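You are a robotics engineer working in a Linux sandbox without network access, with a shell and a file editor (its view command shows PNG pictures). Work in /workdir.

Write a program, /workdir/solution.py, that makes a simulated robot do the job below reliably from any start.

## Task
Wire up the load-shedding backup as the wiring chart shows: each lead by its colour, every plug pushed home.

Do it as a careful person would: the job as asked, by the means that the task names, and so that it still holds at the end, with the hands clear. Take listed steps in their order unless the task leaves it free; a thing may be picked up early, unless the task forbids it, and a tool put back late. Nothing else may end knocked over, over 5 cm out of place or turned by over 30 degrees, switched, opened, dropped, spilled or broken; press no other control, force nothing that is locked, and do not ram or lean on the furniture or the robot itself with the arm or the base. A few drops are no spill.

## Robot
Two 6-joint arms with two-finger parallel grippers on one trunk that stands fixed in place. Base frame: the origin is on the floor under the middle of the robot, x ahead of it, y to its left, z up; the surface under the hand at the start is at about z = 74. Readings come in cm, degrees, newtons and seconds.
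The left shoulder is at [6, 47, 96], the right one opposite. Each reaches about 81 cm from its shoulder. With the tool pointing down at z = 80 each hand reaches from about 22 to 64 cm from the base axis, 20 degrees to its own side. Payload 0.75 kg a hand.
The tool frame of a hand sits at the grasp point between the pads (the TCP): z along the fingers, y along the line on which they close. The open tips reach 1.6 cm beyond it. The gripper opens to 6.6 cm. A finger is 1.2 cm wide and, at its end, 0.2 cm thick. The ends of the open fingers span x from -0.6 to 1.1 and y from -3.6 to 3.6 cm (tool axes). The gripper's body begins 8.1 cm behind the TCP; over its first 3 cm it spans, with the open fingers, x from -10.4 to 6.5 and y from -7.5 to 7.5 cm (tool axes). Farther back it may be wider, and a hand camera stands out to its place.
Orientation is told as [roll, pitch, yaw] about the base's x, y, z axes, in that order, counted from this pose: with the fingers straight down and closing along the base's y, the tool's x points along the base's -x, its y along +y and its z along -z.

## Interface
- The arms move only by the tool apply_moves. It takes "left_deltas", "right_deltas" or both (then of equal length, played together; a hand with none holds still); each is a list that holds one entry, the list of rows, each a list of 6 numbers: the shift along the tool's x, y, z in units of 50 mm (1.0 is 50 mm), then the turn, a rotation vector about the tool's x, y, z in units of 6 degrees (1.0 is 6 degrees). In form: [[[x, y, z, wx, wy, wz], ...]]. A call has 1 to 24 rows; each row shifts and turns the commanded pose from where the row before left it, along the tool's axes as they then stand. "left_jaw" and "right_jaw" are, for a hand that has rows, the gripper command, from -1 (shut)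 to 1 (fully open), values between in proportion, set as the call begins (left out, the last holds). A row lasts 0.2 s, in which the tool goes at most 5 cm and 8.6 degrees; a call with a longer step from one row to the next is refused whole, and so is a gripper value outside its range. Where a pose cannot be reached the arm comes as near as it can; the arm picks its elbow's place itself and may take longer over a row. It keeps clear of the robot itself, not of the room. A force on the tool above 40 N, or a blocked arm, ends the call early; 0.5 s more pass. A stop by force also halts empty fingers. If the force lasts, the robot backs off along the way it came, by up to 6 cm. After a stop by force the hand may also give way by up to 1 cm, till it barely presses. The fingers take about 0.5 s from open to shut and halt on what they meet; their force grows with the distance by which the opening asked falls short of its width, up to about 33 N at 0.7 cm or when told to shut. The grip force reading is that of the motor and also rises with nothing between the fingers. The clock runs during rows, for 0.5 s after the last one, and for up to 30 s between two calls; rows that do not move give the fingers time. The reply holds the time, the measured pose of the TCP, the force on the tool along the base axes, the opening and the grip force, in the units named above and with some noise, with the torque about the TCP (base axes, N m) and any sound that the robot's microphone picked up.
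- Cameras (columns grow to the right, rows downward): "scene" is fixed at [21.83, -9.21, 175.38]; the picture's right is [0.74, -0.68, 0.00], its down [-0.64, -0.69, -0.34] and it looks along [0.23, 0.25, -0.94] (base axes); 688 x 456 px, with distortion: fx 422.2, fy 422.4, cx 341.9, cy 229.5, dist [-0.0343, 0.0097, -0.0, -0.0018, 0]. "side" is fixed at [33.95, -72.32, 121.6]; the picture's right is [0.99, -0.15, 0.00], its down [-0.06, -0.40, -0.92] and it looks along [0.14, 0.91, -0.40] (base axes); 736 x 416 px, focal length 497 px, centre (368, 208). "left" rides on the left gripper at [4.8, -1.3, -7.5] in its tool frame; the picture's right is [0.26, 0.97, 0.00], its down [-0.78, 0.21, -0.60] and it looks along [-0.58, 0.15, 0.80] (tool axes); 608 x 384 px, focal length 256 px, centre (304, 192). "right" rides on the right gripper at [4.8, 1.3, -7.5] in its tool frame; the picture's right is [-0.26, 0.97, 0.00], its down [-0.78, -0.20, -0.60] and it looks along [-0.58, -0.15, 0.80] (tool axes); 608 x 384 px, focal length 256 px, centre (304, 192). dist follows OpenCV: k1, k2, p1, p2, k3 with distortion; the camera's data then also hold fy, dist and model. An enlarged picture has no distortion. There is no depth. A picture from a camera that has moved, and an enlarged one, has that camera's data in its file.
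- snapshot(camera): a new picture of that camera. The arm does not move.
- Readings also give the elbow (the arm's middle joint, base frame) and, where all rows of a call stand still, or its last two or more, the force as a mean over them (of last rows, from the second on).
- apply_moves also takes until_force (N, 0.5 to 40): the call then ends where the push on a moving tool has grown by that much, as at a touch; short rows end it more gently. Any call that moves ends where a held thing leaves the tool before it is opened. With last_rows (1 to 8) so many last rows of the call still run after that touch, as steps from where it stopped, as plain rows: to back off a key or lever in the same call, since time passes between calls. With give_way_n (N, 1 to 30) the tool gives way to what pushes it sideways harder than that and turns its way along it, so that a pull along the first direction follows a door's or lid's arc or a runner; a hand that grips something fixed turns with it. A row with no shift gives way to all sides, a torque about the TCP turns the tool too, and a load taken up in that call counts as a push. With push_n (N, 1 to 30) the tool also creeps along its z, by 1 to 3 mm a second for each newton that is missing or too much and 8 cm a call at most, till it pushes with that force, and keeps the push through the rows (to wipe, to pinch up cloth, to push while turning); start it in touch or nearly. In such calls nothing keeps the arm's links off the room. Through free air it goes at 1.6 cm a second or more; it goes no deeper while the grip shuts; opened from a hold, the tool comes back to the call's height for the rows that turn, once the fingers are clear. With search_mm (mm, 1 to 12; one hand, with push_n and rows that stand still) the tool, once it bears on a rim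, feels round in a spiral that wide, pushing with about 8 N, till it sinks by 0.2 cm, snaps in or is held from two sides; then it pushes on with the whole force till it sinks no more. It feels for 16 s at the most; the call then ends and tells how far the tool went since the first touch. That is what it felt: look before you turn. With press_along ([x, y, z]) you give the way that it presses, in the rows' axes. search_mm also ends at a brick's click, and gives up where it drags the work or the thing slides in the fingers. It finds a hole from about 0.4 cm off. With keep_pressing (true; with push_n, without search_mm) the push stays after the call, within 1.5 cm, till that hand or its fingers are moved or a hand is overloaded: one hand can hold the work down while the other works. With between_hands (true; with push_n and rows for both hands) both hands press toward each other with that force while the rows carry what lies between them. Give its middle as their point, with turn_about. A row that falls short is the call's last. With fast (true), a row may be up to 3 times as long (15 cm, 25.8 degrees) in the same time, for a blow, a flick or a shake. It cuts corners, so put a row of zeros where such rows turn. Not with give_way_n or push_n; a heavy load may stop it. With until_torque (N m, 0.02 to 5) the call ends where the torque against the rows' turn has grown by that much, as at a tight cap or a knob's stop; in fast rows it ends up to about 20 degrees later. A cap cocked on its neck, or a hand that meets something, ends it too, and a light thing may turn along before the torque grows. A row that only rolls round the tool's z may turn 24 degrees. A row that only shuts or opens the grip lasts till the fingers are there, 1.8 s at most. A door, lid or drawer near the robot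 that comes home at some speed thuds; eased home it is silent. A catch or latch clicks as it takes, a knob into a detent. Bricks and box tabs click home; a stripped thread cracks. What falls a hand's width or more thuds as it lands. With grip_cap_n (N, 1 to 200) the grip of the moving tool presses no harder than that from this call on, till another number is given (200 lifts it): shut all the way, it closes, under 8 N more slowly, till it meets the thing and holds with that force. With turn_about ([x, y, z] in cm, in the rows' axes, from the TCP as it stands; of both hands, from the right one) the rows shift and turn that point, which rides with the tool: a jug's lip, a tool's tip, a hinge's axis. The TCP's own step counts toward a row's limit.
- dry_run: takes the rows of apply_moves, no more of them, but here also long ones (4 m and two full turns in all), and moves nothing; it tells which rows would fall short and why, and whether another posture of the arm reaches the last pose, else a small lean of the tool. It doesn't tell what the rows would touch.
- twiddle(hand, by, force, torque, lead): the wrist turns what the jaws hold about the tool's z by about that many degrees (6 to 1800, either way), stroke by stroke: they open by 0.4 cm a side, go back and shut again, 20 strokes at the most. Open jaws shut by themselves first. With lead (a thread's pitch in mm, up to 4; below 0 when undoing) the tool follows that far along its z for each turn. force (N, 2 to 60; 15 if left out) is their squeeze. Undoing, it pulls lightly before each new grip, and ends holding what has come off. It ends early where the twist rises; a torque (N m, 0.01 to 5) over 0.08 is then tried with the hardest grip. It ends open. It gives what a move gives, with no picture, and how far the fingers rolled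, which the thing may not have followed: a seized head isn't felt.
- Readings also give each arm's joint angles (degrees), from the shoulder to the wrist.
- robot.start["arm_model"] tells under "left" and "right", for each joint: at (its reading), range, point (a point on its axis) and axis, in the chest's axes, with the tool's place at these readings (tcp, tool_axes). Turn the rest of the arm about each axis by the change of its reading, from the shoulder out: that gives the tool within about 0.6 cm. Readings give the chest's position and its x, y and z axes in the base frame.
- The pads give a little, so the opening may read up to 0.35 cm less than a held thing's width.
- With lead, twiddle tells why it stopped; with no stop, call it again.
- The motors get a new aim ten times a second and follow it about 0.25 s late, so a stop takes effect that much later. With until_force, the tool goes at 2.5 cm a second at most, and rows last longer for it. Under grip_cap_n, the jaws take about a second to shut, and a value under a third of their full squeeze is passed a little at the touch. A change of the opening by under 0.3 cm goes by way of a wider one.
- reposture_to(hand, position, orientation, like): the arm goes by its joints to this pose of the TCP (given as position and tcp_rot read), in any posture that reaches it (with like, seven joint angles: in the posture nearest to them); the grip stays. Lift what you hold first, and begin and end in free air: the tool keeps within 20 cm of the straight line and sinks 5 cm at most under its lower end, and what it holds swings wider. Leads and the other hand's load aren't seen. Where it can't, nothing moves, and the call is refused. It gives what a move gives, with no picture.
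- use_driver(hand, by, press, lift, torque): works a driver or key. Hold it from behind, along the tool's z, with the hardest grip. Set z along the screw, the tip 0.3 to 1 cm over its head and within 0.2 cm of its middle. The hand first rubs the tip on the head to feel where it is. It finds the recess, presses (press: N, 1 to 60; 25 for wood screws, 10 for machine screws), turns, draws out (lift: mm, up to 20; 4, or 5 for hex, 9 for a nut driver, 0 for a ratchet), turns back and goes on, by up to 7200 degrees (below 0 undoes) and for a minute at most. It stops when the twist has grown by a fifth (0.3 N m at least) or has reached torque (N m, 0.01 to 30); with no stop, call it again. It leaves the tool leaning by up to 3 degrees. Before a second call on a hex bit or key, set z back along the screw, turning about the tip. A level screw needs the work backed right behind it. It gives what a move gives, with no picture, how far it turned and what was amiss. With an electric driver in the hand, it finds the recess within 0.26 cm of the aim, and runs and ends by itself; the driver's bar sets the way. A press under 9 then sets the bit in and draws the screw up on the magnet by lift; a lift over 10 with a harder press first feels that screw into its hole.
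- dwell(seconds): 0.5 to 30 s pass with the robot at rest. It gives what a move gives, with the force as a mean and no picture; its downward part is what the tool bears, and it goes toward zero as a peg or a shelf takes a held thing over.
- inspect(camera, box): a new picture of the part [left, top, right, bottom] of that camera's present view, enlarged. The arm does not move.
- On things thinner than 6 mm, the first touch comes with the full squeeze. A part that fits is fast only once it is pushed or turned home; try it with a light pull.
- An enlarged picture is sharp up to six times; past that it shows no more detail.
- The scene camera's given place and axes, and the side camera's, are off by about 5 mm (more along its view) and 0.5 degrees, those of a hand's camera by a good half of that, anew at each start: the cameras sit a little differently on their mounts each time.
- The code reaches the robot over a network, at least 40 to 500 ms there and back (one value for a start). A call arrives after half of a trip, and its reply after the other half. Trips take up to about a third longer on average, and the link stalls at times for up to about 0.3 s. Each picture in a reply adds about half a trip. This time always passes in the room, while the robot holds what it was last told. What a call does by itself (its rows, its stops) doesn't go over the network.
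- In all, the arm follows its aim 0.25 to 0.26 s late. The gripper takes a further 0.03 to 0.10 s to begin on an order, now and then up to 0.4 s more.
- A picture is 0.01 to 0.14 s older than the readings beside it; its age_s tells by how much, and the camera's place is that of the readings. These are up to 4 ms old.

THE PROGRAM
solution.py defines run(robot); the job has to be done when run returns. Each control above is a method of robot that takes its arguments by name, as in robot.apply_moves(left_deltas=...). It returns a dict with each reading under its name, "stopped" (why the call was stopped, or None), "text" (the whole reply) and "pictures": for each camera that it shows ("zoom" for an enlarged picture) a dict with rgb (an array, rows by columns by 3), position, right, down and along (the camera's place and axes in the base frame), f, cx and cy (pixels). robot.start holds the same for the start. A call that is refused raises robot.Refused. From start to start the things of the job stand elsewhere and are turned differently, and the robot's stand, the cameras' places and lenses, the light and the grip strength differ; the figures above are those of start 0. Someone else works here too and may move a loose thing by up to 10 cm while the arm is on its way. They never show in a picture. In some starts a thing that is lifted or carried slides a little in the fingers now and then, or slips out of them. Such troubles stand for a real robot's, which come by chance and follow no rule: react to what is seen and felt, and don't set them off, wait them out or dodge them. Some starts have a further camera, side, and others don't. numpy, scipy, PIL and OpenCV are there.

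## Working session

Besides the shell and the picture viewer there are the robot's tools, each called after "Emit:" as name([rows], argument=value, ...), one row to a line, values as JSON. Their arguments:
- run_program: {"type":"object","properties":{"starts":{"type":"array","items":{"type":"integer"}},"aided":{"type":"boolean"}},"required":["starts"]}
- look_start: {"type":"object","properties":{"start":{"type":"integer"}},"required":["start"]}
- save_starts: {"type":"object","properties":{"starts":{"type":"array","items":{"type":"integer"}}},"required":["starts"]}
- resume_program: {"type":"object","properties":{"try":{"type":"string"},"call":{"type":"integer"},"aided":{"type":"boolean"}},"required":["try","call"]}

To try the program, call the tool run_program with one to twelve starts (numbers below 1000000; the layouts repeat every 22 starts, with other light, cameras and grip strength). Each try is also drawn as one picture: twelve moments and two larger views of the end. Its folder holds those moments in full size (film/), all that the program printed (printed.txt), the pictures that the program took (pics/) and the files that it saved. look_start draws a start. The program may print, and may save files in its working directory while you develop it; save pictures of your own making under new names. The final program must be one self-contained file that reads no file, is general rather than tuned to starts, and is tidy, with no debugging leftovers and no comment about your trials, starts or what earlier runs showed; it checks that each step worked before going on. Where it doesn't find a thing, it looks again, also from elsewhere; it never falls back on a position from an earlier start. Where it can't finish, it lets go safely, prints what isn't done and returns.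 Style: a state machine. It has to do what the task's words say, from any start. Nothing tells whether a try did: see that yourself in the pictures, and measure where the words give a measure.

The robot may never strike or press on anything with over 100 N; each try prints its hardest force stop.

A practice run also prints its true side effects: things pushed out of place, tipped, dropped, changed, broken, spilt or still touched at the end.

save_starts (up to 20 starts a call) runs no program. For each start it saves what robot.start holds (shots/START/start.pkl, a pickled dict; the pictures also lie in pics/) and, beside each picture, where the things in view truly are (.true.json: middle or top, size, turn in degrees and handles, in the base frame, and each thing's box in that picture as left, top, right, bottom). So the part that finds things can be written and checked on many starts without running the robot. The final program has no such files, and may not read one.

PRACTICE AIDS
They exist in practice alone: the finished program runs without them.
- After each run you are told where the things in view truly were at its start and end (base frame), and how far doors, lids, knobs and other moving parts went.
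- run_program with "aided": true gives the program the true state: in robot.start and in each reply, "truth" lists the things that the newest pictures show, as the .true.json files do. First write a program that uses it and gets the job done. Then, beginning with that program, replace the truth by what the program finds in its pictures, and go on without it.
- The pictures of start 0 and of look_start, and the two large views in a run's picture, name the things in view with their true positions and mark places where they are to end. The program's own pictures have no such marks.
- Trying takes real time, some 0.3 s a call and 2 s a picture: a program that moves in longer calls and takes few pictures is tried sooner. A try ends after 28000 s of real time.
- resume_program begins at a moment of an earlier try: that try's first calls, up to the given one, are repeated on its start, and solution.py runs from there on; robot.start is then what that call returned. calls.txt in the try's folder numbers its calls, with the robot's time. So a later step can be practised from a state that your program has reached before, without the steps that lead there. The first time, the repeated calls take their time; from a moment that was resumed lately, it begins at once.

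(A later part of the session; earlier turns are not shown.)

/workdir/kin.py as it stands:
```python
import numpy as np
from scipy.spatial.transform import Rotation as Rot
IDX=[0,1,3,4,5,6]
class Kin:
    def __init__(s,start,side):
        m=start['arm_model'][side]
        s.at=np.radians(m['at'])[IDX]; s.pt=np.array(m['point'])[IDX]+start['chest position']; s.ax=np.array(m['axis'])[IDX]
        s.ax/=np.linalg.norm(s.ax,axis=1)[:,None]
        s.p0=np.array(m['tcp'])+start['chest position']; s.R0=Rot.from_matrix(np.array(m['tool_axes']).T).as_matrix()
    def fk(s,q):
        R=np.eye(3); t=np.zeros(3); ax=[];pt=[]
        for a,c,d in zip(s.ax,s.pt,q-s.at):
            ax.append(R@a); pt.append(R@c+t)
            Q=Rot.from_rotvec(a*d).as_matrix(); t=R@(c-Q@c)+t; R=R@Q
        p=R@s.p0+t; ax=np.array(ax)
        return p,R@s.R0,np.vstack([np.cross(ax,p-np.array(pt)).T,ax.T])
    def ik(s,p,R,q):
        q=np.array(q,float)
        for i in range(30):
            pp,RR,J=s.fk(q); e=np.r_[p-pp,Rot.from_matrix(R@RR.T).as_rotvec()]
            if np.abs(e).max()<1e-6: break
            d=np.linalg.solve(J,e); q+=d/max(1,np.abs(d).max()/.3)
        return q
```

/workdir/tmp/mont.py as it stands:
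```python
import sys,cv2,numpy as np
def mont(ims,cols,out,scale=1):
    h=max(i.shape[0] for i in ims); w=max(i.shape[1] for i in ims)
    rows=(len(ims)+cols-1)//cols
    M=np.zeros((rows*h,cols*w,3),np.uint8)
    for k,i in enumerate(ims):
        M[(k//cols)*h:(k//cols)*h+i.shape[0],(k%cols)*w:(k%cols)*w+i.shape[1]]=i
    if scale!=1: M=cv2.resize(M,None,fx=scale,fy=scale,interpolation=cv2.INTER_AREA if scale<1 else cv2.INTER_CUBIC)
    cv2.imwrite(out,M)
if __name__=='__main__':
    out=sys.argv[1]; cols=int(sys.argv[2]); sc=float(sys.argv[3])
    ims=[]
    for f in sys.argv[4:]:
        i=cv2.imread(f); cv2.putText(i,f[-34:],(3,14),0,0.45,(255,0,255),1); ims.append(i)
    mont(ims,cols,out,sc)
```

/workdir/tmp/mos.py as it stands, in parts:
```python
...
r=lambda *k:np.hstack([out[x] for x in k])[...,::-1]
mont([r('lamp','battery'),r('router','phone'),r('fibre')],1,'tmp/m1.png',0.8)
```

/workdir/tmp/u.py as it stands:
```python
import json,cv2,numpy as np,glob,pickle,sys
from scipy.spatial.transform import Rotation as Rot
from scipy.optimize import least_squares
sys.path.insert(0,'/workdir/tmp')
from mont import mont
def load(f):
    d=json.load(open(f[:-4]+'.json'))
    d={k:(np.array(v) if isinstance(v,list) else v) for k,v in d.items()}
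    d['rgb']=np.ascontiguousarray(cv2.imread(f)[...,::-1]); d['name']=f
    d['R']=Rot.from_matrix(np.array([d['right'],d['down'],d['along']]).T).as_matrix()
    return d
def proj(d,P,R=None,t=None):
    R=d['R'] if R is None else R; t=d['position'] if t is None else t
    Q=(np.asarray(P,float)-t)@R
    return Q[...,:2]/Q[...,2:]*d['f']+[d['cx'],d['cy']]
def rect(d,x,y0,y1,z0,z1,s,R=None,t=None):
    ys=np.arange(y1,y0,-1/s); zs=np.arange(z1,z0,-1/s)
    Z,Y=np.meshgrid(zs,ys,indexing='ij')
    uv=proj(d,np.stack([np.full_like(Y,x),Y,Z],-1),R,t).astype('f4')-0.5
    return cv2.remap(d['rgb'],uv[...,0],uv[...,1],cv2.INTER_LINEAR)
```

Emit:
run_program(starts=[0,1,2,4,11,14,17,18], aided=true)

```text
start 0: the program ran to its end; ended at 53 s after 40 calls; force stops 0; side effects: none; picture: runs/010_start0/film.png
truly, at the start (base frame, cm): blue lead middle [36.6, 37.5, 74.2]; blue plug middle [47.6, 43.4, 74.6], turned -83.0 degrees; blue plug middle [48.7, 34.3, 74.6], turned -83.0 degrees; white lead middle [35.6, 20.7, 74.2]; white plug middle [44.6, 27.9, 74.4], turned -81.0 degrees; white plug middle [48.9, 19.3, 74.5], turned -75.0 degrees; red lead middle [29.7, 18.4, 74.3]; red plug middle [40.6, 23.7, 74.6], turned -85.0 degrees; red plug middle [41.7, 16.6, 74.6], turned -77.0 degrees; green lead middle [38.1, -7.3, 74.3]; green plug middle [49.1, -1.1, 74.6], turned -82.0 degrees; green plug middle [50.4, -10.2, 74.6], turned -82.0 degrees; yellow lead middle [36.9, -12.3, 74.3]; yellow plug middle [48.2, -6.5, 74.6], turned -84.0 degrees; yellow plug middle [49.1, -15.6, 74.6], turned -84.0 degrees
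truly, at the end (base frame, cm): blue lead middle [36.6, 37.5, 74.2]; blue plug middle [47.6, 43.4, 74.6], turned -83.0 degrees; blue plug middle [48.7, 34.3, 74.6], turned -83.0 degrees; white lead middle [35.6, 20.7, 74.2]; white plug middle [44.6, 27.9, 74.4], turned -81.0 degrees; white plug middle [48.9, 19.3, 74.5], turned -75.0 degrees; red lead middle [29.7, 18.4, 74.3]; red plug middle [40.6, 23.7, 74.6], turned -85.0 degrees; red plug middle [41.7, 16.6, 74.6], turned -77.0 degrees; green lead middle [38.1, -7.3, 74.3]; green plug middle [49.1, -1.1, 74.6], turned -82.0 degrees; green plug middle [50.4, -10.2, 74.6], turned -82.0 degrees; yellow lead middle [36.9, -12.3, 74.3]; yellow plug middle [48.2, -6.5, 74.6], turned -84.0 degrees; yellow plug middle [49.1, -15.6, 74.6], turned -84.0 degrees

start 1: the program ran to its end; ended at 40 s after 40 calls; force stops 0; side effects: none; picture: runs/010_start1/film.png
truly, at the start (base frame, cm): blue lead middle [27.7, 15.0, 74.3]; blue plug middle [39.9, 17.2, 74.6], turned -100.0 degrees; blue plug middle [38.4, 8.9, 74.6], turned -101.0 degrees; white lead middle [34.7, 11.4, 74.2]; white plug middle [47.3, 12.5, 74.4], turned -106.0 degrees; white plug middle [44.2, 3.9, 74.5], turned -104.0 degrees; red lead middle [31.5, -3.6, 74.2]; red plug middle [44.0, -2.9, 74.6], turned -108.0 degrees; red plug middle [41.1, -11.6, 74.6], turned -108.0 degrees; green lead middle [32.3, -18.9, 74.3]; green plug middle [44.9, -18.6, 74.6], turned -110.0 degrees; green plug middle [41.8, -27.2, 74.6], turned -110.0 degrees; yellow lead middle [33.9, -40.1, 74.3]; yellow plug middle [45.7, -35.4, 74.6], turned -90.0 degrees; yellow plug middle [45.7, -44.6, 74.6], turned -90.0 degrees
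truly, at the end (base frame, cm): blue lead middle [27.7, 15.0, 74.3]; blue plug middle [38.4, 8.9, 74.6], turned -101.0 degrees; white lead middle [34.7, 11.4, 74.2]; white plug middle [47.3, 12.5, 74.4], turned -106.0 degrees; white plug middle [44.2, 3.9, 74.5], turned -104.0 degrees; red lead middle [31.5, -3.6, 74.2]; red plug middle [44.0, -2.9, 74.6], turned -108.0 degrees; red plug middle [41.1, -11.6, 74.6], turned -108.0 degrees; green lead middle [32.3, -18.9, 74.3]; green plug middle [44.9, -18.6, 74.6], turned -110.0 degrees; green plug middle [41.8, -27.2, 74.6], turned -110.0 degrees; yellow lead middle [33.9, -40.1, 74.3]; yellow plug middle [45.7, -35.4, 74.6], turned -90.0 degrees; yellow plug middle [45.7, -44.6, 74.6], turned -90.0 degrees

start 2: the program ran to its end; ended at 41 s after 40 calls; force stops 0; side effects: none; picture: runs/010_start2/film.png
truly, at the start (base frame, cm): blue lead middle [31.6, 32.7, 74.4]; blue plug middle [44.4, 34.4, 74.6], turned -106.0 degrees; blue plug middle [40.2, 22.2, 74.6], turned -124.0 degrees; white lead middle [34.7, 21.9, 74.2]; white plug middle [44.3, 30.4, 74.4], turned -70.0 degrees; white plug middle [46.7, 20.9, 74.5], turned -72.0 degrees; red lead middle [34.6, -3.5, 74.2]; red plug middle [41.0, 7.3, 74.6], turned -52.0 degrees; red plug middle [46.6, 0.0, 74.6], turned -52.0 degrees; green lead middle [30.6, -16.3, 74.3]; green plug middle [42.2, -11.2, 74.6], turned -87.0 degrees; green plug middle [42.6, -20.4, 74.6], turned -87.0 degrees; yellow lead middle [31.8, -29.6, 74.3]; yellow plug middle [43.5, -24.6, 74.6], turned -88.0 degrees; yellow plug middle [43.7, -33.8, 74.6], turned -88.0 degrees
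truly, at the end (base frame, cm): blue lead middle [31.6, 32.7, 74.4]; blue plug middle [44.4, 34.4, 74.6], turned -106.0 degrees; blue plug middle [40.2, 22.2, 74.6], turned -124.0 degrees; white lead middle [34.7, 21.9, 74.2]; white plug middle [44.3, 30.4, 74.4], turned -70.0 degrees; white plug middle [46.7, 20.9, 74.5], turned -72.0 degrees; red lead middle [34.6, -3.5, 74.2]; red plug middle [41.0, 7.3, 74.6], turned -52.0 degrees; red plug middle [46.6, 0.0, 74.6], turned -52.0 degrees; green lead middle [30.6, -16.3, 74.3]; green plug middle [42.2, -11.2, 74.6], turned -87.0 degrees; green plug middle [42.6, -20.4, 74.6], turned -87.0 degrees; yellow lead middle [31.8, -29.6, 74.3]; yellow plug middle [43.5, -24.6, 74.6], turned -88.0 degrees; yellow plug middle [43.7, -33.8, 74.6], turned -88.0 degrees

start 4: the program ran to its end; ended at 47 s after 40 calls; force stops 0; side effects: none; picture: runs/010_start4/film.png
truly, at the start (base frame, cm): blue lead middle [36.0, 23.6, 74.3]; blue plug middle [48.2, 26.1, 74.6], turned -97.0 degrees; blue plug middle [46.7, 17.1, 74.6], turned -103.0 degrees; white lead middle [36.3, 18.7, 74.2]; white plug middle [48.7, 21.1, 74.4], turned -101.0 degrees; white plug middle [46.4, 12.1, 74.5], turned -98.0 degrees; red lead middle [26.8, 9.8, 74.3]; red plug middle [36.7, 17.8, 74.7], turned -75.0 degrees; red plug middle [39.4, 7.6, 74.6], turned -76.0 degrees; green lead middle [25.6, -6.8, 74.2]; green plug middle [38.1, -8.7, 74.6], turned -120.0 degrees; green plug middle [33.5, -16.7, 74.6], turned -120.0 degrees; yellow lead middle [33.6, -24.1, 74.3]; yellow plug middle [46.2, -25.9, 74.6], turned -119.0 degrees; yellow plug middle [41.6, -33.9, 74.6], turned -119.0 degrees
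truly, at the end (base frame, cm): blue lead middle [36.0, 23.6, 74.3]; blue plug middle [48.2, 26.1, 74.6], turned -97.0 degrees; blue plug middle [46.7, 17.1, 74.6], turned -103.0 degrees; white lead middle [36.3, 18.7, 74.2]; white plug middle [48.7, 21.1, 74.4], turned -101.0 degrees; white plug middle [46.4, 12.1, 74.5], turned -98.0 degrees; red lead middle [26.8, 9.8, 74.3]; red plug middle [36.7, 17.8, 74.7], turned -75.0 degrees; red plug middle [39.4, 7.6, 74.6], turned -76.0 degrees; green lead middle [25.6, -6.8, 74.2]; green plug middle [38.1, -8.7, 74.6], turned -120.0 degrees; green plug middle [33.5, -16.7, 74.6], turned -120.0 degrees; yellow lead middle [33.6, -24.1, 74.3]; yellow plug middle [46.2, -25.9, 74.6], turned -119.0 degrees; yellow plug middle [41.6, -33.9, 74.6], turned -119.0 degrees

start 11: the program ran to its end; ended at 40 s after 40 calls; force stops 0; side effects: none; picture: runs/010_start11/film.png
truly, at the start (base frame, cm): blue lead middle [36.8, 31.5, 74.2]; blue plug middle [47.8, 37.5, 74.6], turned -83.0 degrees; blue plug middle [48.9, 28.3, 74.6], turned -83.0 degrees; white lead middle [32.9, 17.3, 74.2]; white plug middle [42.8, 24.6, 74.4], turned -76.0 degrees; white plug middle [45.3, 15.8, 74.5], turned -76.0 degrees; red lead middle [35.2, 1.2, 74.2]; red plug middle [45.2, 8.7, 74.6], turned -75.0 degrees; red plug middle [47.6, -0.1, 74.6], turned -75.0 degrees; green lead middle [30.5, -6.4, 74.4]; green plug middle [39.1, 2.8, 74.6], turned -64.0 degrees; green plug middle [43.1, -5.5, 74.6], turned -64.0 degrees; yellow lead middle [32.3, -23.5, 74.3]; yellow plug middle [44.9, -23.2, 74.6], turned -110.0 degrees; yellow plug middle [41.8, -31.8, 74.6], turned -110.0 degrees
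truly, at the end (base frame, cm): blue lead middle [36.8, 31.5, 74.2]; blue plug middle [47.8, 37.5, 74.6], turned -83.0 degrees; blue plug middle [48.9, 28.3, 74.6], turned -83.0 degrees; white lead middle [32.9, 17.3, 74.2]; white plug middle [42.8, 24.6, 74.4], turned -76.0 degrees; white plug middle [45.3, 15.8, 74.5], turned -76.0 degrees; red lead middle [35.2, 1.2, 74.2]; red plug middle [45.2, 8.7, 74.6], turned -75.0 degrees; red plug middle [47.6, -0.1, 74.6], turned -75.0 degrees; green lead middle [30.5, -6.4, 74.4]; green plug middle [39.1, 2.8, 74.6], turned -64.0 degrees; green plug middle [43.1, -5.5, 74.6], turned -64.0 degrees; yellow lead middle [32.3, -23.5, 74.3]; yellow plug middle [44.9, -23.2, 74.6], turned -110.0 degrees; yellow plug middle [41.8, -31.8, 74.6], turned -110.0 degrees

start 14: the program ran to its end; ended at 44 s after 40 calls; force stops 0; side effects: none; picture: runs/010_start14/film.png
truly, at the start (base frame, cm): blue lead middle [29.1, 36.8, 74.2]; blue plug middle [41.6, 36.8, 74.6], turned -111.0 degrees; blue plug middle [38.3, 28.2, 74.6], turned -111.0 degrees; white lead middle [27.2, 19.7, 74.2]; white plug middle [39.4, 21.2, 74.4], turned -103.0 degrees; white plug middle [37.5, 13.1, 74.5], turned -104.0 degrees; red lead middle [31.9, 7.4, 74.2]; red plug middle [44.0, 4.4, 74.6], turned -126.0 degrees; red plug middle [38.6, -3.1, 74.6], turned -126.0 degrees; green lead middle [29.4, -14.7, 74.3]; green plug middle [40.1, -8.2, 74.6], turned -79.0 degrees; green plug middle [42.0, -17.2, 74.6], turned -80.0 degrees; yellow lead middle [27.6, -26.2, 74.3]; yellow plug middle [40.4, -25.6, 74.6], turned -110.0 degrees; yellow plug middle [37.2, -34.3, 74.6], turned -110.0 degrees; wiring chart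 middle [73.8, 8.0, 87.3], turned -94.0 degrees
truly, at the end (base frame, cm): blue lead middle [29.1, 36.8, 74.2]; blue plug middle [41.6, 36.8, 74.6], turned -111.0 degrees; blue plug middle [38.3, 28.2, 74.6], turned -111.0 degrees; white lead middle [27.2, 19.7, 74.2]; white plug middle [39.4, 21.2, 74.4], turned -103.0 degrees; white plug middle [37.5, 13.1, 74.5], turned -104.0 degrees; red lead middle [31.9, 7.4, 74.2]; red plug middle [44.0, 4.4, 74.6], turned -126.0 degrees; red plug middle [38.6, -3.1, 74.6], turned -126.0 degrees; green lead middle [29.4, -14.7, 74.3]; green plug middle [40.1, -8.2, 74.6], turned -79.0 degrees; green plug middle [42.0, -17.2, 74.6], turned -80.0 degrees; yellow lead middle [27.6, -26.2, 74.3]; yellow plug middle [40.4, -25.6, 74.6], turned -110.0 degrees; yellow plug middle [37.2, -34.3, 74.6], turned -110.0 degrees

start 17: the program ran to its end; ended at 41 s after 40 calls; force stops 0; side effects: none; picture: runs/010_start17/film.png
truly, at the start (base frame, cm): blue lead middle [37.7, 28.3, 74.2]; blue plug middle [49.2, 33.3, 74.6], turned -88.0 degrees; blue plug middle [49.5, 24.1, 74.6], turned -88.0 degrees; white lead middle [31.1, 4.1, 74.4]; white plug middle [41.6, 11.3, 74.4], turned -75.0 degrees; white plug middle [43.0, 2.5, 74.5], turned -74.0 degrees; red lead middle [31.2, -6.1, 74.4]; red plug middle [42.5, -3.6, 74.6], turned -103.0 degrees; red plug middle [42.8, -12.3, 74.6], turned -101.0 degrees; green lead middle [27.8, -24.5, 74.2]; green plug middle [38.2, -17.3, 74.6], turned -77.0 degrees; green plug middle [40.3, -26.3, 74.6], turned -77.0 degrees; yellow lead middle [30.2, -50.0, 74.3]; yellow plug middle [37.7, -39.9, 74.6], turned -58.0 degrees; yellow plug middle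 [42.6, -47.7, 74.6], turned -58.0 degrees
truly, at the end (base frame, cm): blue lead middle [37.7, 28.3, 74.2]; blue plug middle [49.2, 33.3, 74.6], turned -88.0 degrees; blue plug middle [49.5, 24.1, 74.6], turned -88.0 degrees; white lead middle [31.1, 4.1, 74.4]; white plug middle [41.6, 11.3, 74.4], turned -75.0 degrees; white plug middle [43.0, 2.5, 74.5], turned -74.0 degrees; red lead middle [31.2, -6.1, 74.4]; red plug middle [42.5, -3.6, 74.6], turned -103.0 degrees; red plug middle [42.8, -12.3, 74.6], turned -101.0 degrees; green lead middle [27.8, -24.5, 74.2]; green plug middle [38.2, -17.3, 74.6], turned -77.0 degrees; green plug middle [40.3, -26.3, 74.6], turned -77.0 degrees; yellow lead middle [30.2, -50.0, 74.3]; yellow plug middle [37.7, -39.9, 74.6], turned -58.0 degrees; yellow plug middle [42.6, -47.7, 74.6], turned -58.0 degrees

start 18: the program ran to its end; ended at 41 s after 40 calls; force stops 0; side effects: none; picture: runs/010_start18/film.png
truly, at the start (base frame, cm): blue lead middle [28.8, 47.9, 74.2]; blue plug middle [41.2, 49.8, 74.6], turned -103.0 degrees; blue plug middle [39.1, 40.8, 74.6], turned -103.0 degrees; white lead middle [27.3, 33.4, 74.2]; white plug middle [39.6, 32.2, 74.4], turned -117.0 degrees; white plug middle [35.5, 24.0, 74.5], turned -117.0 degrees; red lead middle [27.3, 7.9, 74.2]; red plug middle [35.6, 17.2, 74.6], turned -64.0 degrees; red plug middle [39.7, 9.0, 74.6], turned -64.0 degrees; green lead middle [30.7, -11.2, 74.3]; green plug middle [37.7, -0.7, 74.6], turned -55.0 degrees; green plug middle [43.0, -8.2, 74.6], turned -55.0 degrees; yellow lead middle [31.9, -32.4, 74.3]; yellow plug middle [38.3, -21.5, 74.6], turned -52.0 degrees; yellow plug middle [44.0, -28.7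, 74.6], turned -52.0 degrees
truly, at the end (base frame, cm): blue lead middle [28.8, 47.9, 74.2]; blue plug middle [41.2, 49.8, 74.6], turned -103.0 degrees; blue plug middle [39.1, 40.8, 74.6], turned -103.0 degrees; white lead middle [27.3, 33.4, 74.2]; white plug middle [39.6, 32.2, 74.4], turned -117.0 degrees; white plug middle [35.5, 24.0, 74.5], turned -117.0 degrees; red lead middle [27.3, 7.9, 74.2]; red plug middle [35.6, 17.2, 74.6], turned -64.0 degrees; red plug middle [39.7, 9.0, 74.6], turned -64.0 degrees; green lead middle [30.7, -11.2, 74.3]; green plug middle [37.7, -0.7, 74.6], turned -55.0 degrees; green plug middle [43.0, -8.2, 74.6], turned -55.0 degrees; yellow lead middle [31.9, -32.4, 74.3]; yellow plug middle [38.3, -21.5, 74.6], turned -52.0 degrees; yellow plug middle [44.0, -28.7, 74.6], turned -52.0 degrees
```

```bash
cd /workdir; cat > tmp/v1.py <<'E'
import sys; sys.path.insert(0,'tmp')
from u import *
ims=[];ims2=[]
for s in [0,11,18]:
    st,L=pickle.load(open(f'runs/010_start{s}/log.pkl','rb'))
    for l in L:
        if l['tag'] in('near','far') : ims.append(np.ascontiguousarray(l['pic']['rgb'][...,::-1]))
mont(ims,4,'tmp/m1.png',0.7)
for s in [0,1,2,4,11,14,17,18]:
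    st,L=pickle.load(open(f'runs/010_start{s}/log.pkl','rb'))
    for l in L:
        if l['tag']=='hover':
            im=np.ascontiguousarray(l['pic']['rgb'][:,130:480,::-1]); cv2.putText(im,f"{s} {l['side']}",(3,14),0,.6,(255,0,255)); ims2.append(im)
mont(ims2,12,'tmp/m2.png',0.42)
E
python3 tmp/v1.py
```

```text
(no output)
```

View /workdir/tmp/m1.png

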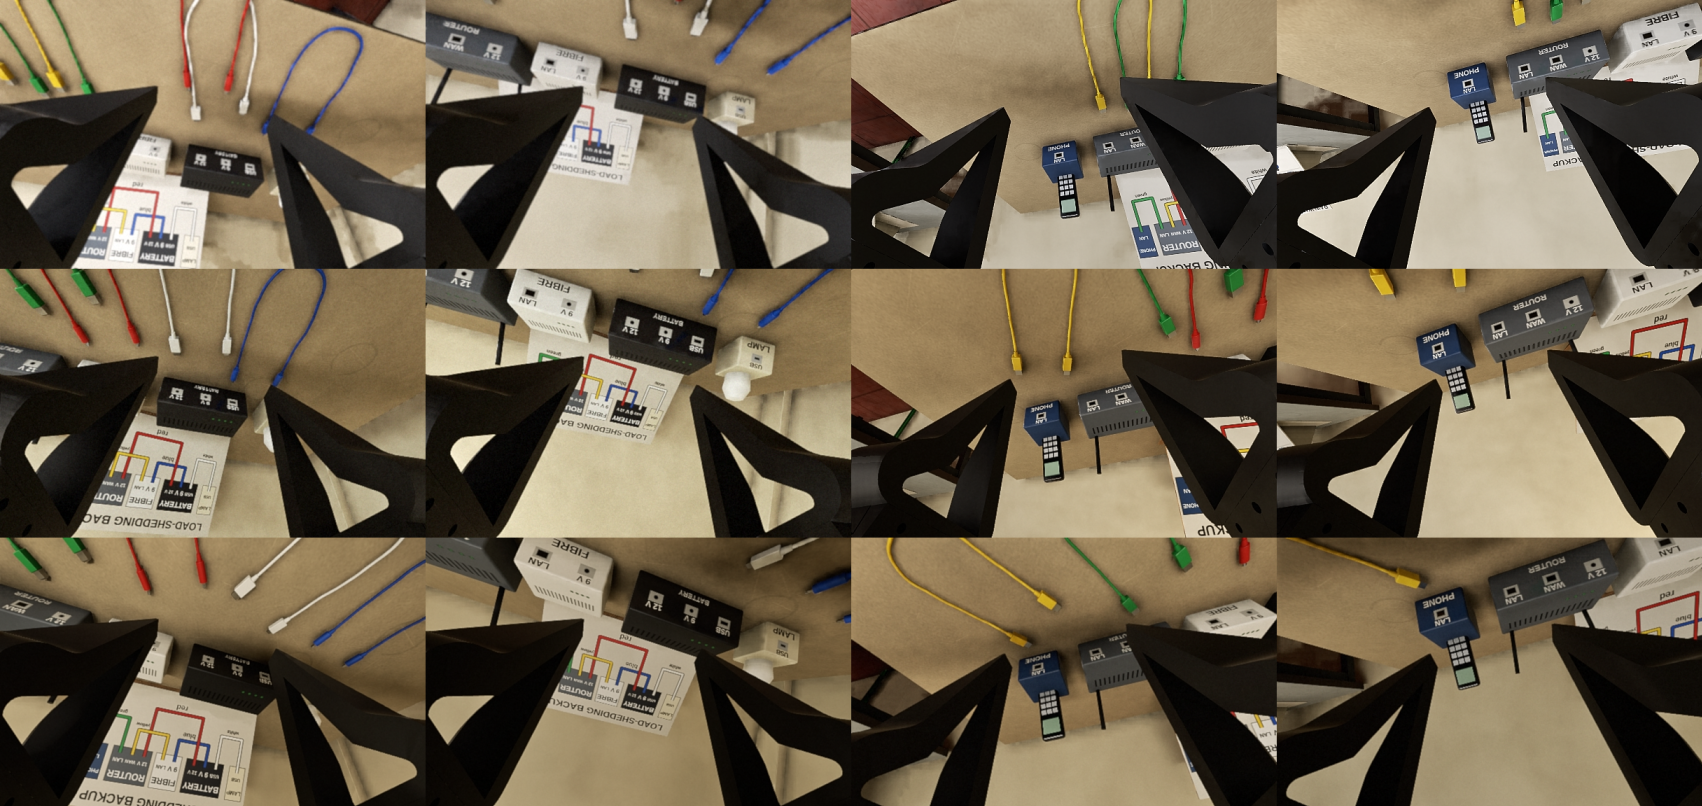

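View /workdir/tmp/m2.png

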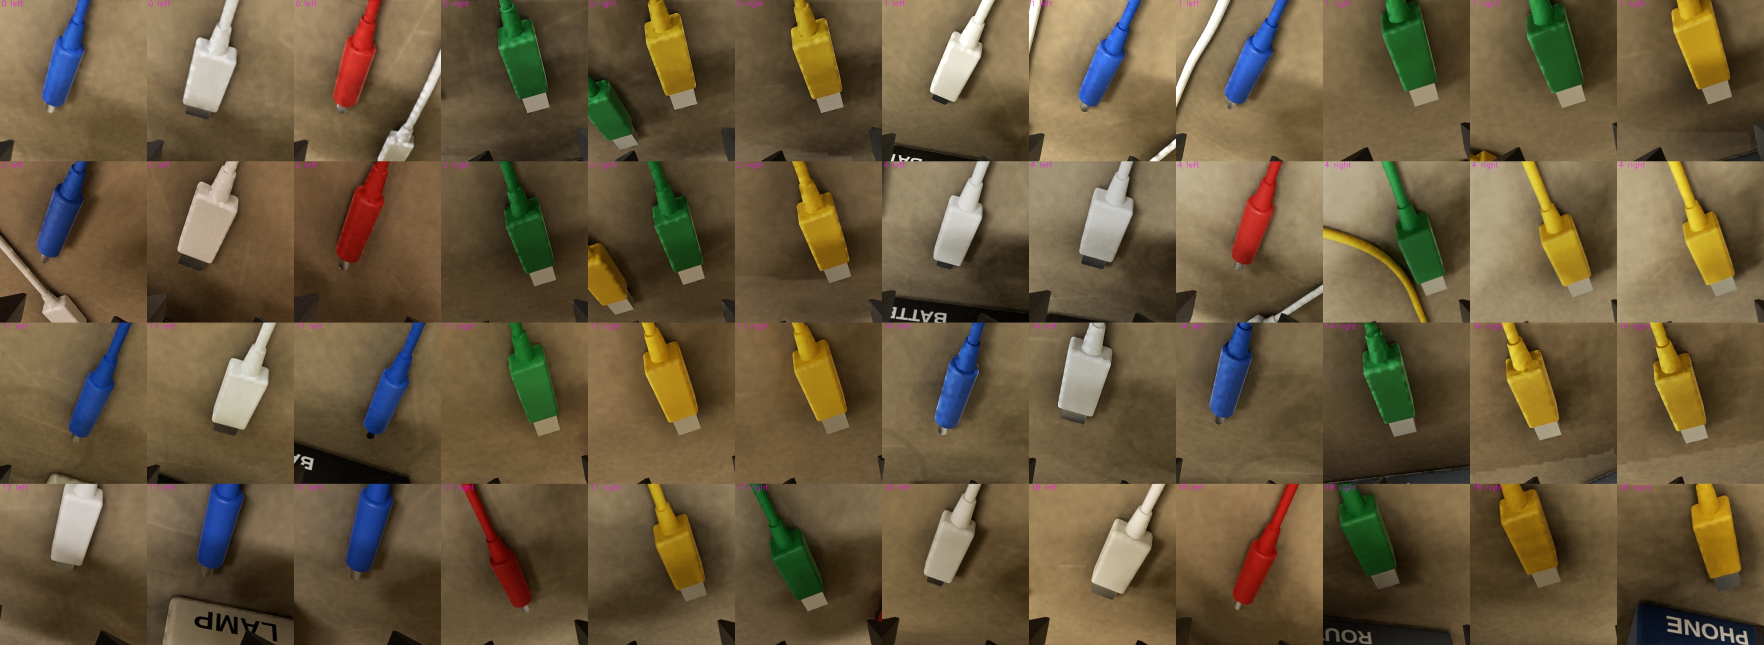

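```bash
cd /workdir
cat > tmp/font.py <<'E'
import sys; sys.path.insert(0,'tmp')
from u import *
out,dev,s=pickle.load(open('tmp/mos.pkl','rb'))
G={'A':(72,'5,-10 36,76 67,-10|22,23 50,23'),'B':(72,'14,36 14,63 46,63 56,56 56,47 46,36 14,36 14,6 46,6 60,13 60,26 46,36'),
'E':(67,'57,63 14,63 14,6 58,6|14,35 55,35'),'F':(61,'53,63 14,63 14,-9|14,32 52,32'),'H':(72,'14,78 14,-9|58,78 58,-9|14,35 58,35'),
'I':(28,'14,78 14,-9'),'L':(61,'14,78 14,6 53,6'),'M':(83,'13,-9 13,76 42,4 70,76 70,-9'),'N':(72,'13,-9 13,74 59,-5 59,78'),
'O':(78,'39,64 20,58 11,35 20,11 39,5 58,11 67,35 58,58 39,64'),'P':(67,'14,-9 14,63 44,63 56,54 56,40 44,30 14,30'),
'R':(72,'14,-9 14,63 47,63 58,55 58,42 47,32 14,32|42,30 68,-9'),'S':(67,'55,53 46,63 22,63 12,54 17,41 50,30 57,17 46,6 22,6 10,16'),
'T':(61,'6,63 55,63|30,63 30,-9'),'U':(72,'13,78 13,24 20,9 36,5 52,9 59,24 59,78'),'V':(67,'5,78 33,-7 62,78'),
'W':(94,'5,78 24,-4 47,73 70,-4 89,78'),'Y':(67,'4,78 33,30 62,78|33,30 33,-9'),'1':(56,'12,52 30,66 30,5|12,5 48,5'),
'2':(56,'10,52 17,63 36,64 45,52 40,38 14,15 10,5 47,5'),'9':(56,'44,40 34,29 18,30 10,45 17,62 34,64 45,48 44,18 34,5 20,5 12,13'),' ':(28,'')}
G={k:[a,[[list(map(int,p.split(','))) for p in l.split()] for l in v.split('|') if l]] for k,(a,v) in G.items()}
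KERN={'AT':-7,'WA':-5,'RY':-4}
# word, device, centre y, base z, cap height
W=[['LAMP','lamp',46.29,75.0,1.12],['USB','lamp',46.29,78.92,.86],['USB','battery',34.35,78.92,.86],['9 V','battery',28.38,78.91,.86],['12 V','battery',22.43,78.9,.86],['BATTERY','battery',28.38,75.1,.85],
['FIBRE','fibre',8.99,74.93,1.14],['9 V','fibre',11.98,78.89,.86],['LAN','fibre',6.0,78.89,.86],['ROUTER','router',-9.44,75.0,.9],['12 V','router',-3.45,78.85,.86],['WAN','router',-9.44,78.85,.86],['LAN','router',-15.4,78.84,.86],['PHONE','phone',-26.86,74.88,1.05],['LAN','phone',-26.86,78.8,.86]]
TH=[13]
def render(w):
    txt,dn,yc,z0,h=w; a,b=dev[dn]; k=h/69*s
    adv=[G[c][0]+KERN.get(txt[i:i+2],0) for i,c in enumerate(txt)]; u=(b-yc)*s-sum(adv)*k/2; v=(81.5-z0)*s
    u0=int((b-yc)*s-sum(adv)*k/2)-6; v0=int(v-h*s)-3; Wd=int(sum(adv)*k)+12; Ht=int(h*s)+8
    im=np.zeros((Ht*4,Wd*4),'u1')
    for c,ad in zip(txt,adv):
        for l in G[c][1]:
            p=(np.array(l)*[k,-k]+[u-u0+.5,v-v0+.5])*4-.5
            cv2.polylines(im,[np.round(p*16).astype('i4')],False,255,int(round(TH[0]*k*4)),cv2.LINE_8,4)
        u+=ad*k
    im[:max(0,int(round((v-v0+.5-h*s)*4)))]=0; im[int(round((v-v0+.5)*4)):]=0
    im=cv2.GaussianBlur(cv2.resize(im,(Wd,Ht),interpolation=cv2.INTER_AREA).astype('f4'),(0,0),1.3)
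    g=cv2.cvtColor(out[dn],cv2.COLOR_RGB2GRAY)[v0:v0+Ht,u0:u0+Wd].astype('f4')
    return im,g
def cost(ws): return sum(1-abs(np.corrcoef(*[x.ravel() for x in render(w)])[0,1]) for w in ws)
print(cost(W)/len(W))
for it in range(5):
    for w in W:
        for j,d in [(2,.01),(3,.01),(4,.005)]:
            for sg in (1,-1):
                while True:
                    c=cost([w]); w[j]+=sg*d
                    if cost([w])>=c: w[j]-=sg*d; break
    for ch,(a,ls) in G.items():
        ws=[w for w in W if ch in w[0]]; c=cost(ws)
        for l in ls:
            for p in l:
                for j in (0,1):
                    for sg in (1,-1):
                        for _ in range(2):
                            p[j]+=sg; c2=cost(ws)
                            if c2<c-1e-5: c=c2
                            else: p[j]-=sg; break
    print(cost(W)/len(W))
for w in W: print(w[0],w[1],np.round(w[2:],3),round(cost([w]),3))
for k,(a,ls) in G.items(): print(f'    "{k}": ({a}, "'+'|'.join(' '.join(f'{p[0]},{p[1]}' for p in l) for l in ls)+'"),')
mont([cv2.cvtColor(np.vstack(render(w)).astype('u1'),cv2.COLOR_GRAY2BGR) for w in W],5,'tmp/m1.png',0.7)
E
time python3 tmp/font.py
```

```text
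0.11255455160457856
0.04340004148650652
0.037955984536578335
0.03730555866840468
0.03719096839150498
0.03709927656938125
LAMP lamp [46.27 74.98  1.16] 0.045
USB lamp [46.29 78.92  0.84] 0.062
USB battery [34.38  78.92   0.855] 0.048
9 V battery [28.42  78.93   0.855] 0.031
12 V battery [22.44 78.91  0.86] 0.034
BATTERY battery [28.42  75.11   0.815] 0.055
FIBRE fibre [ 9.   74.92  1.16] 0.046
9 V fibre [11.98 78.91  0.85] 0.036
LAN fibre [ 6.01  78.89   0.865] 0.038
ROUTER router [-9.41  75.     0.895] 0.029
12 V router [-3.45  78.86   0.855] 0.023
WAN router [-9.43  78.85   0.865] 0.025
LAN router [-15.39  78.83   0.87] 0.02
PHONE phone [-26.82  74.88   1.05] 0.026
LAN phone [-26.84   78.8     0.865] 0.039
    "A": (72, "6,-10 35,75 66,-10|30,23 50,23"),
    "B": (72, "13,30 14,66 45,64 57,56 57,49 48,36 14,37 14,5 48,6 60,14 61,24 48,37"),
    "E": (67, "56,64 14,64 14,4 58,5|14,35 53,35"),
    "F": (61, "50,66 13,66 13,-9|13,32 48,31"),
    "H": (72, "13,78 13,-9|58,78 57,-11|12,36 59,35"),
    "I": (28, "13,78 13,-9"),
    "L": (61, "14,83 13,4 52,4"),
    "M": (83, "12,-9 14,80 41,6 69,78 71,-13"),
    "N": (72, "13,-11 13,73 59,-5 59,78"),
    "O": (78, "36,66 18,58 10,33 19,11 41,2 60,12 69,36 59,59 41,66"),
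    "P": (67, "14,-9 14,66 46,63 56,54 56,39 44,30 13,29"),
    "R": (72, "14,-11 14,65 48,64 60,55 59,41 48,32 13,32|43,30 68,-9"),
    "S": (67, "53,58 39,67 21,66 11,53 17,42 53,31 56,17 44,4 22,6 10,15"),
    "T": (61, "6,64 55,64|31,62 30,-15"),
    "U": (72, "14,78 13,21 20,9 38,3 52,10 59,20 59,78"),
    "V": (67, "5,77 33,-5 61,77"),
    "W": (94, "4,81 25,-10 46,74 68,-8 89,78"),
    "Y": (67, "5,77 34,29 62,79|33,30 33,-9"),
    "1": (56, "12,55 32,66 30,6|12,4 48,4"),
    "2": (56, "12,55 19,64 37,66 46,51 40,38 14,15 9,3 47,4"),
    "9": (56, "47,37 30,30 18,30 9,45 16,61 34,67 45,50 45,19 35,4 21,3 13,10"),
    " ": (28, ""),
real	0m4.312s
user	0m4.922s
sys	0m1.159s
```

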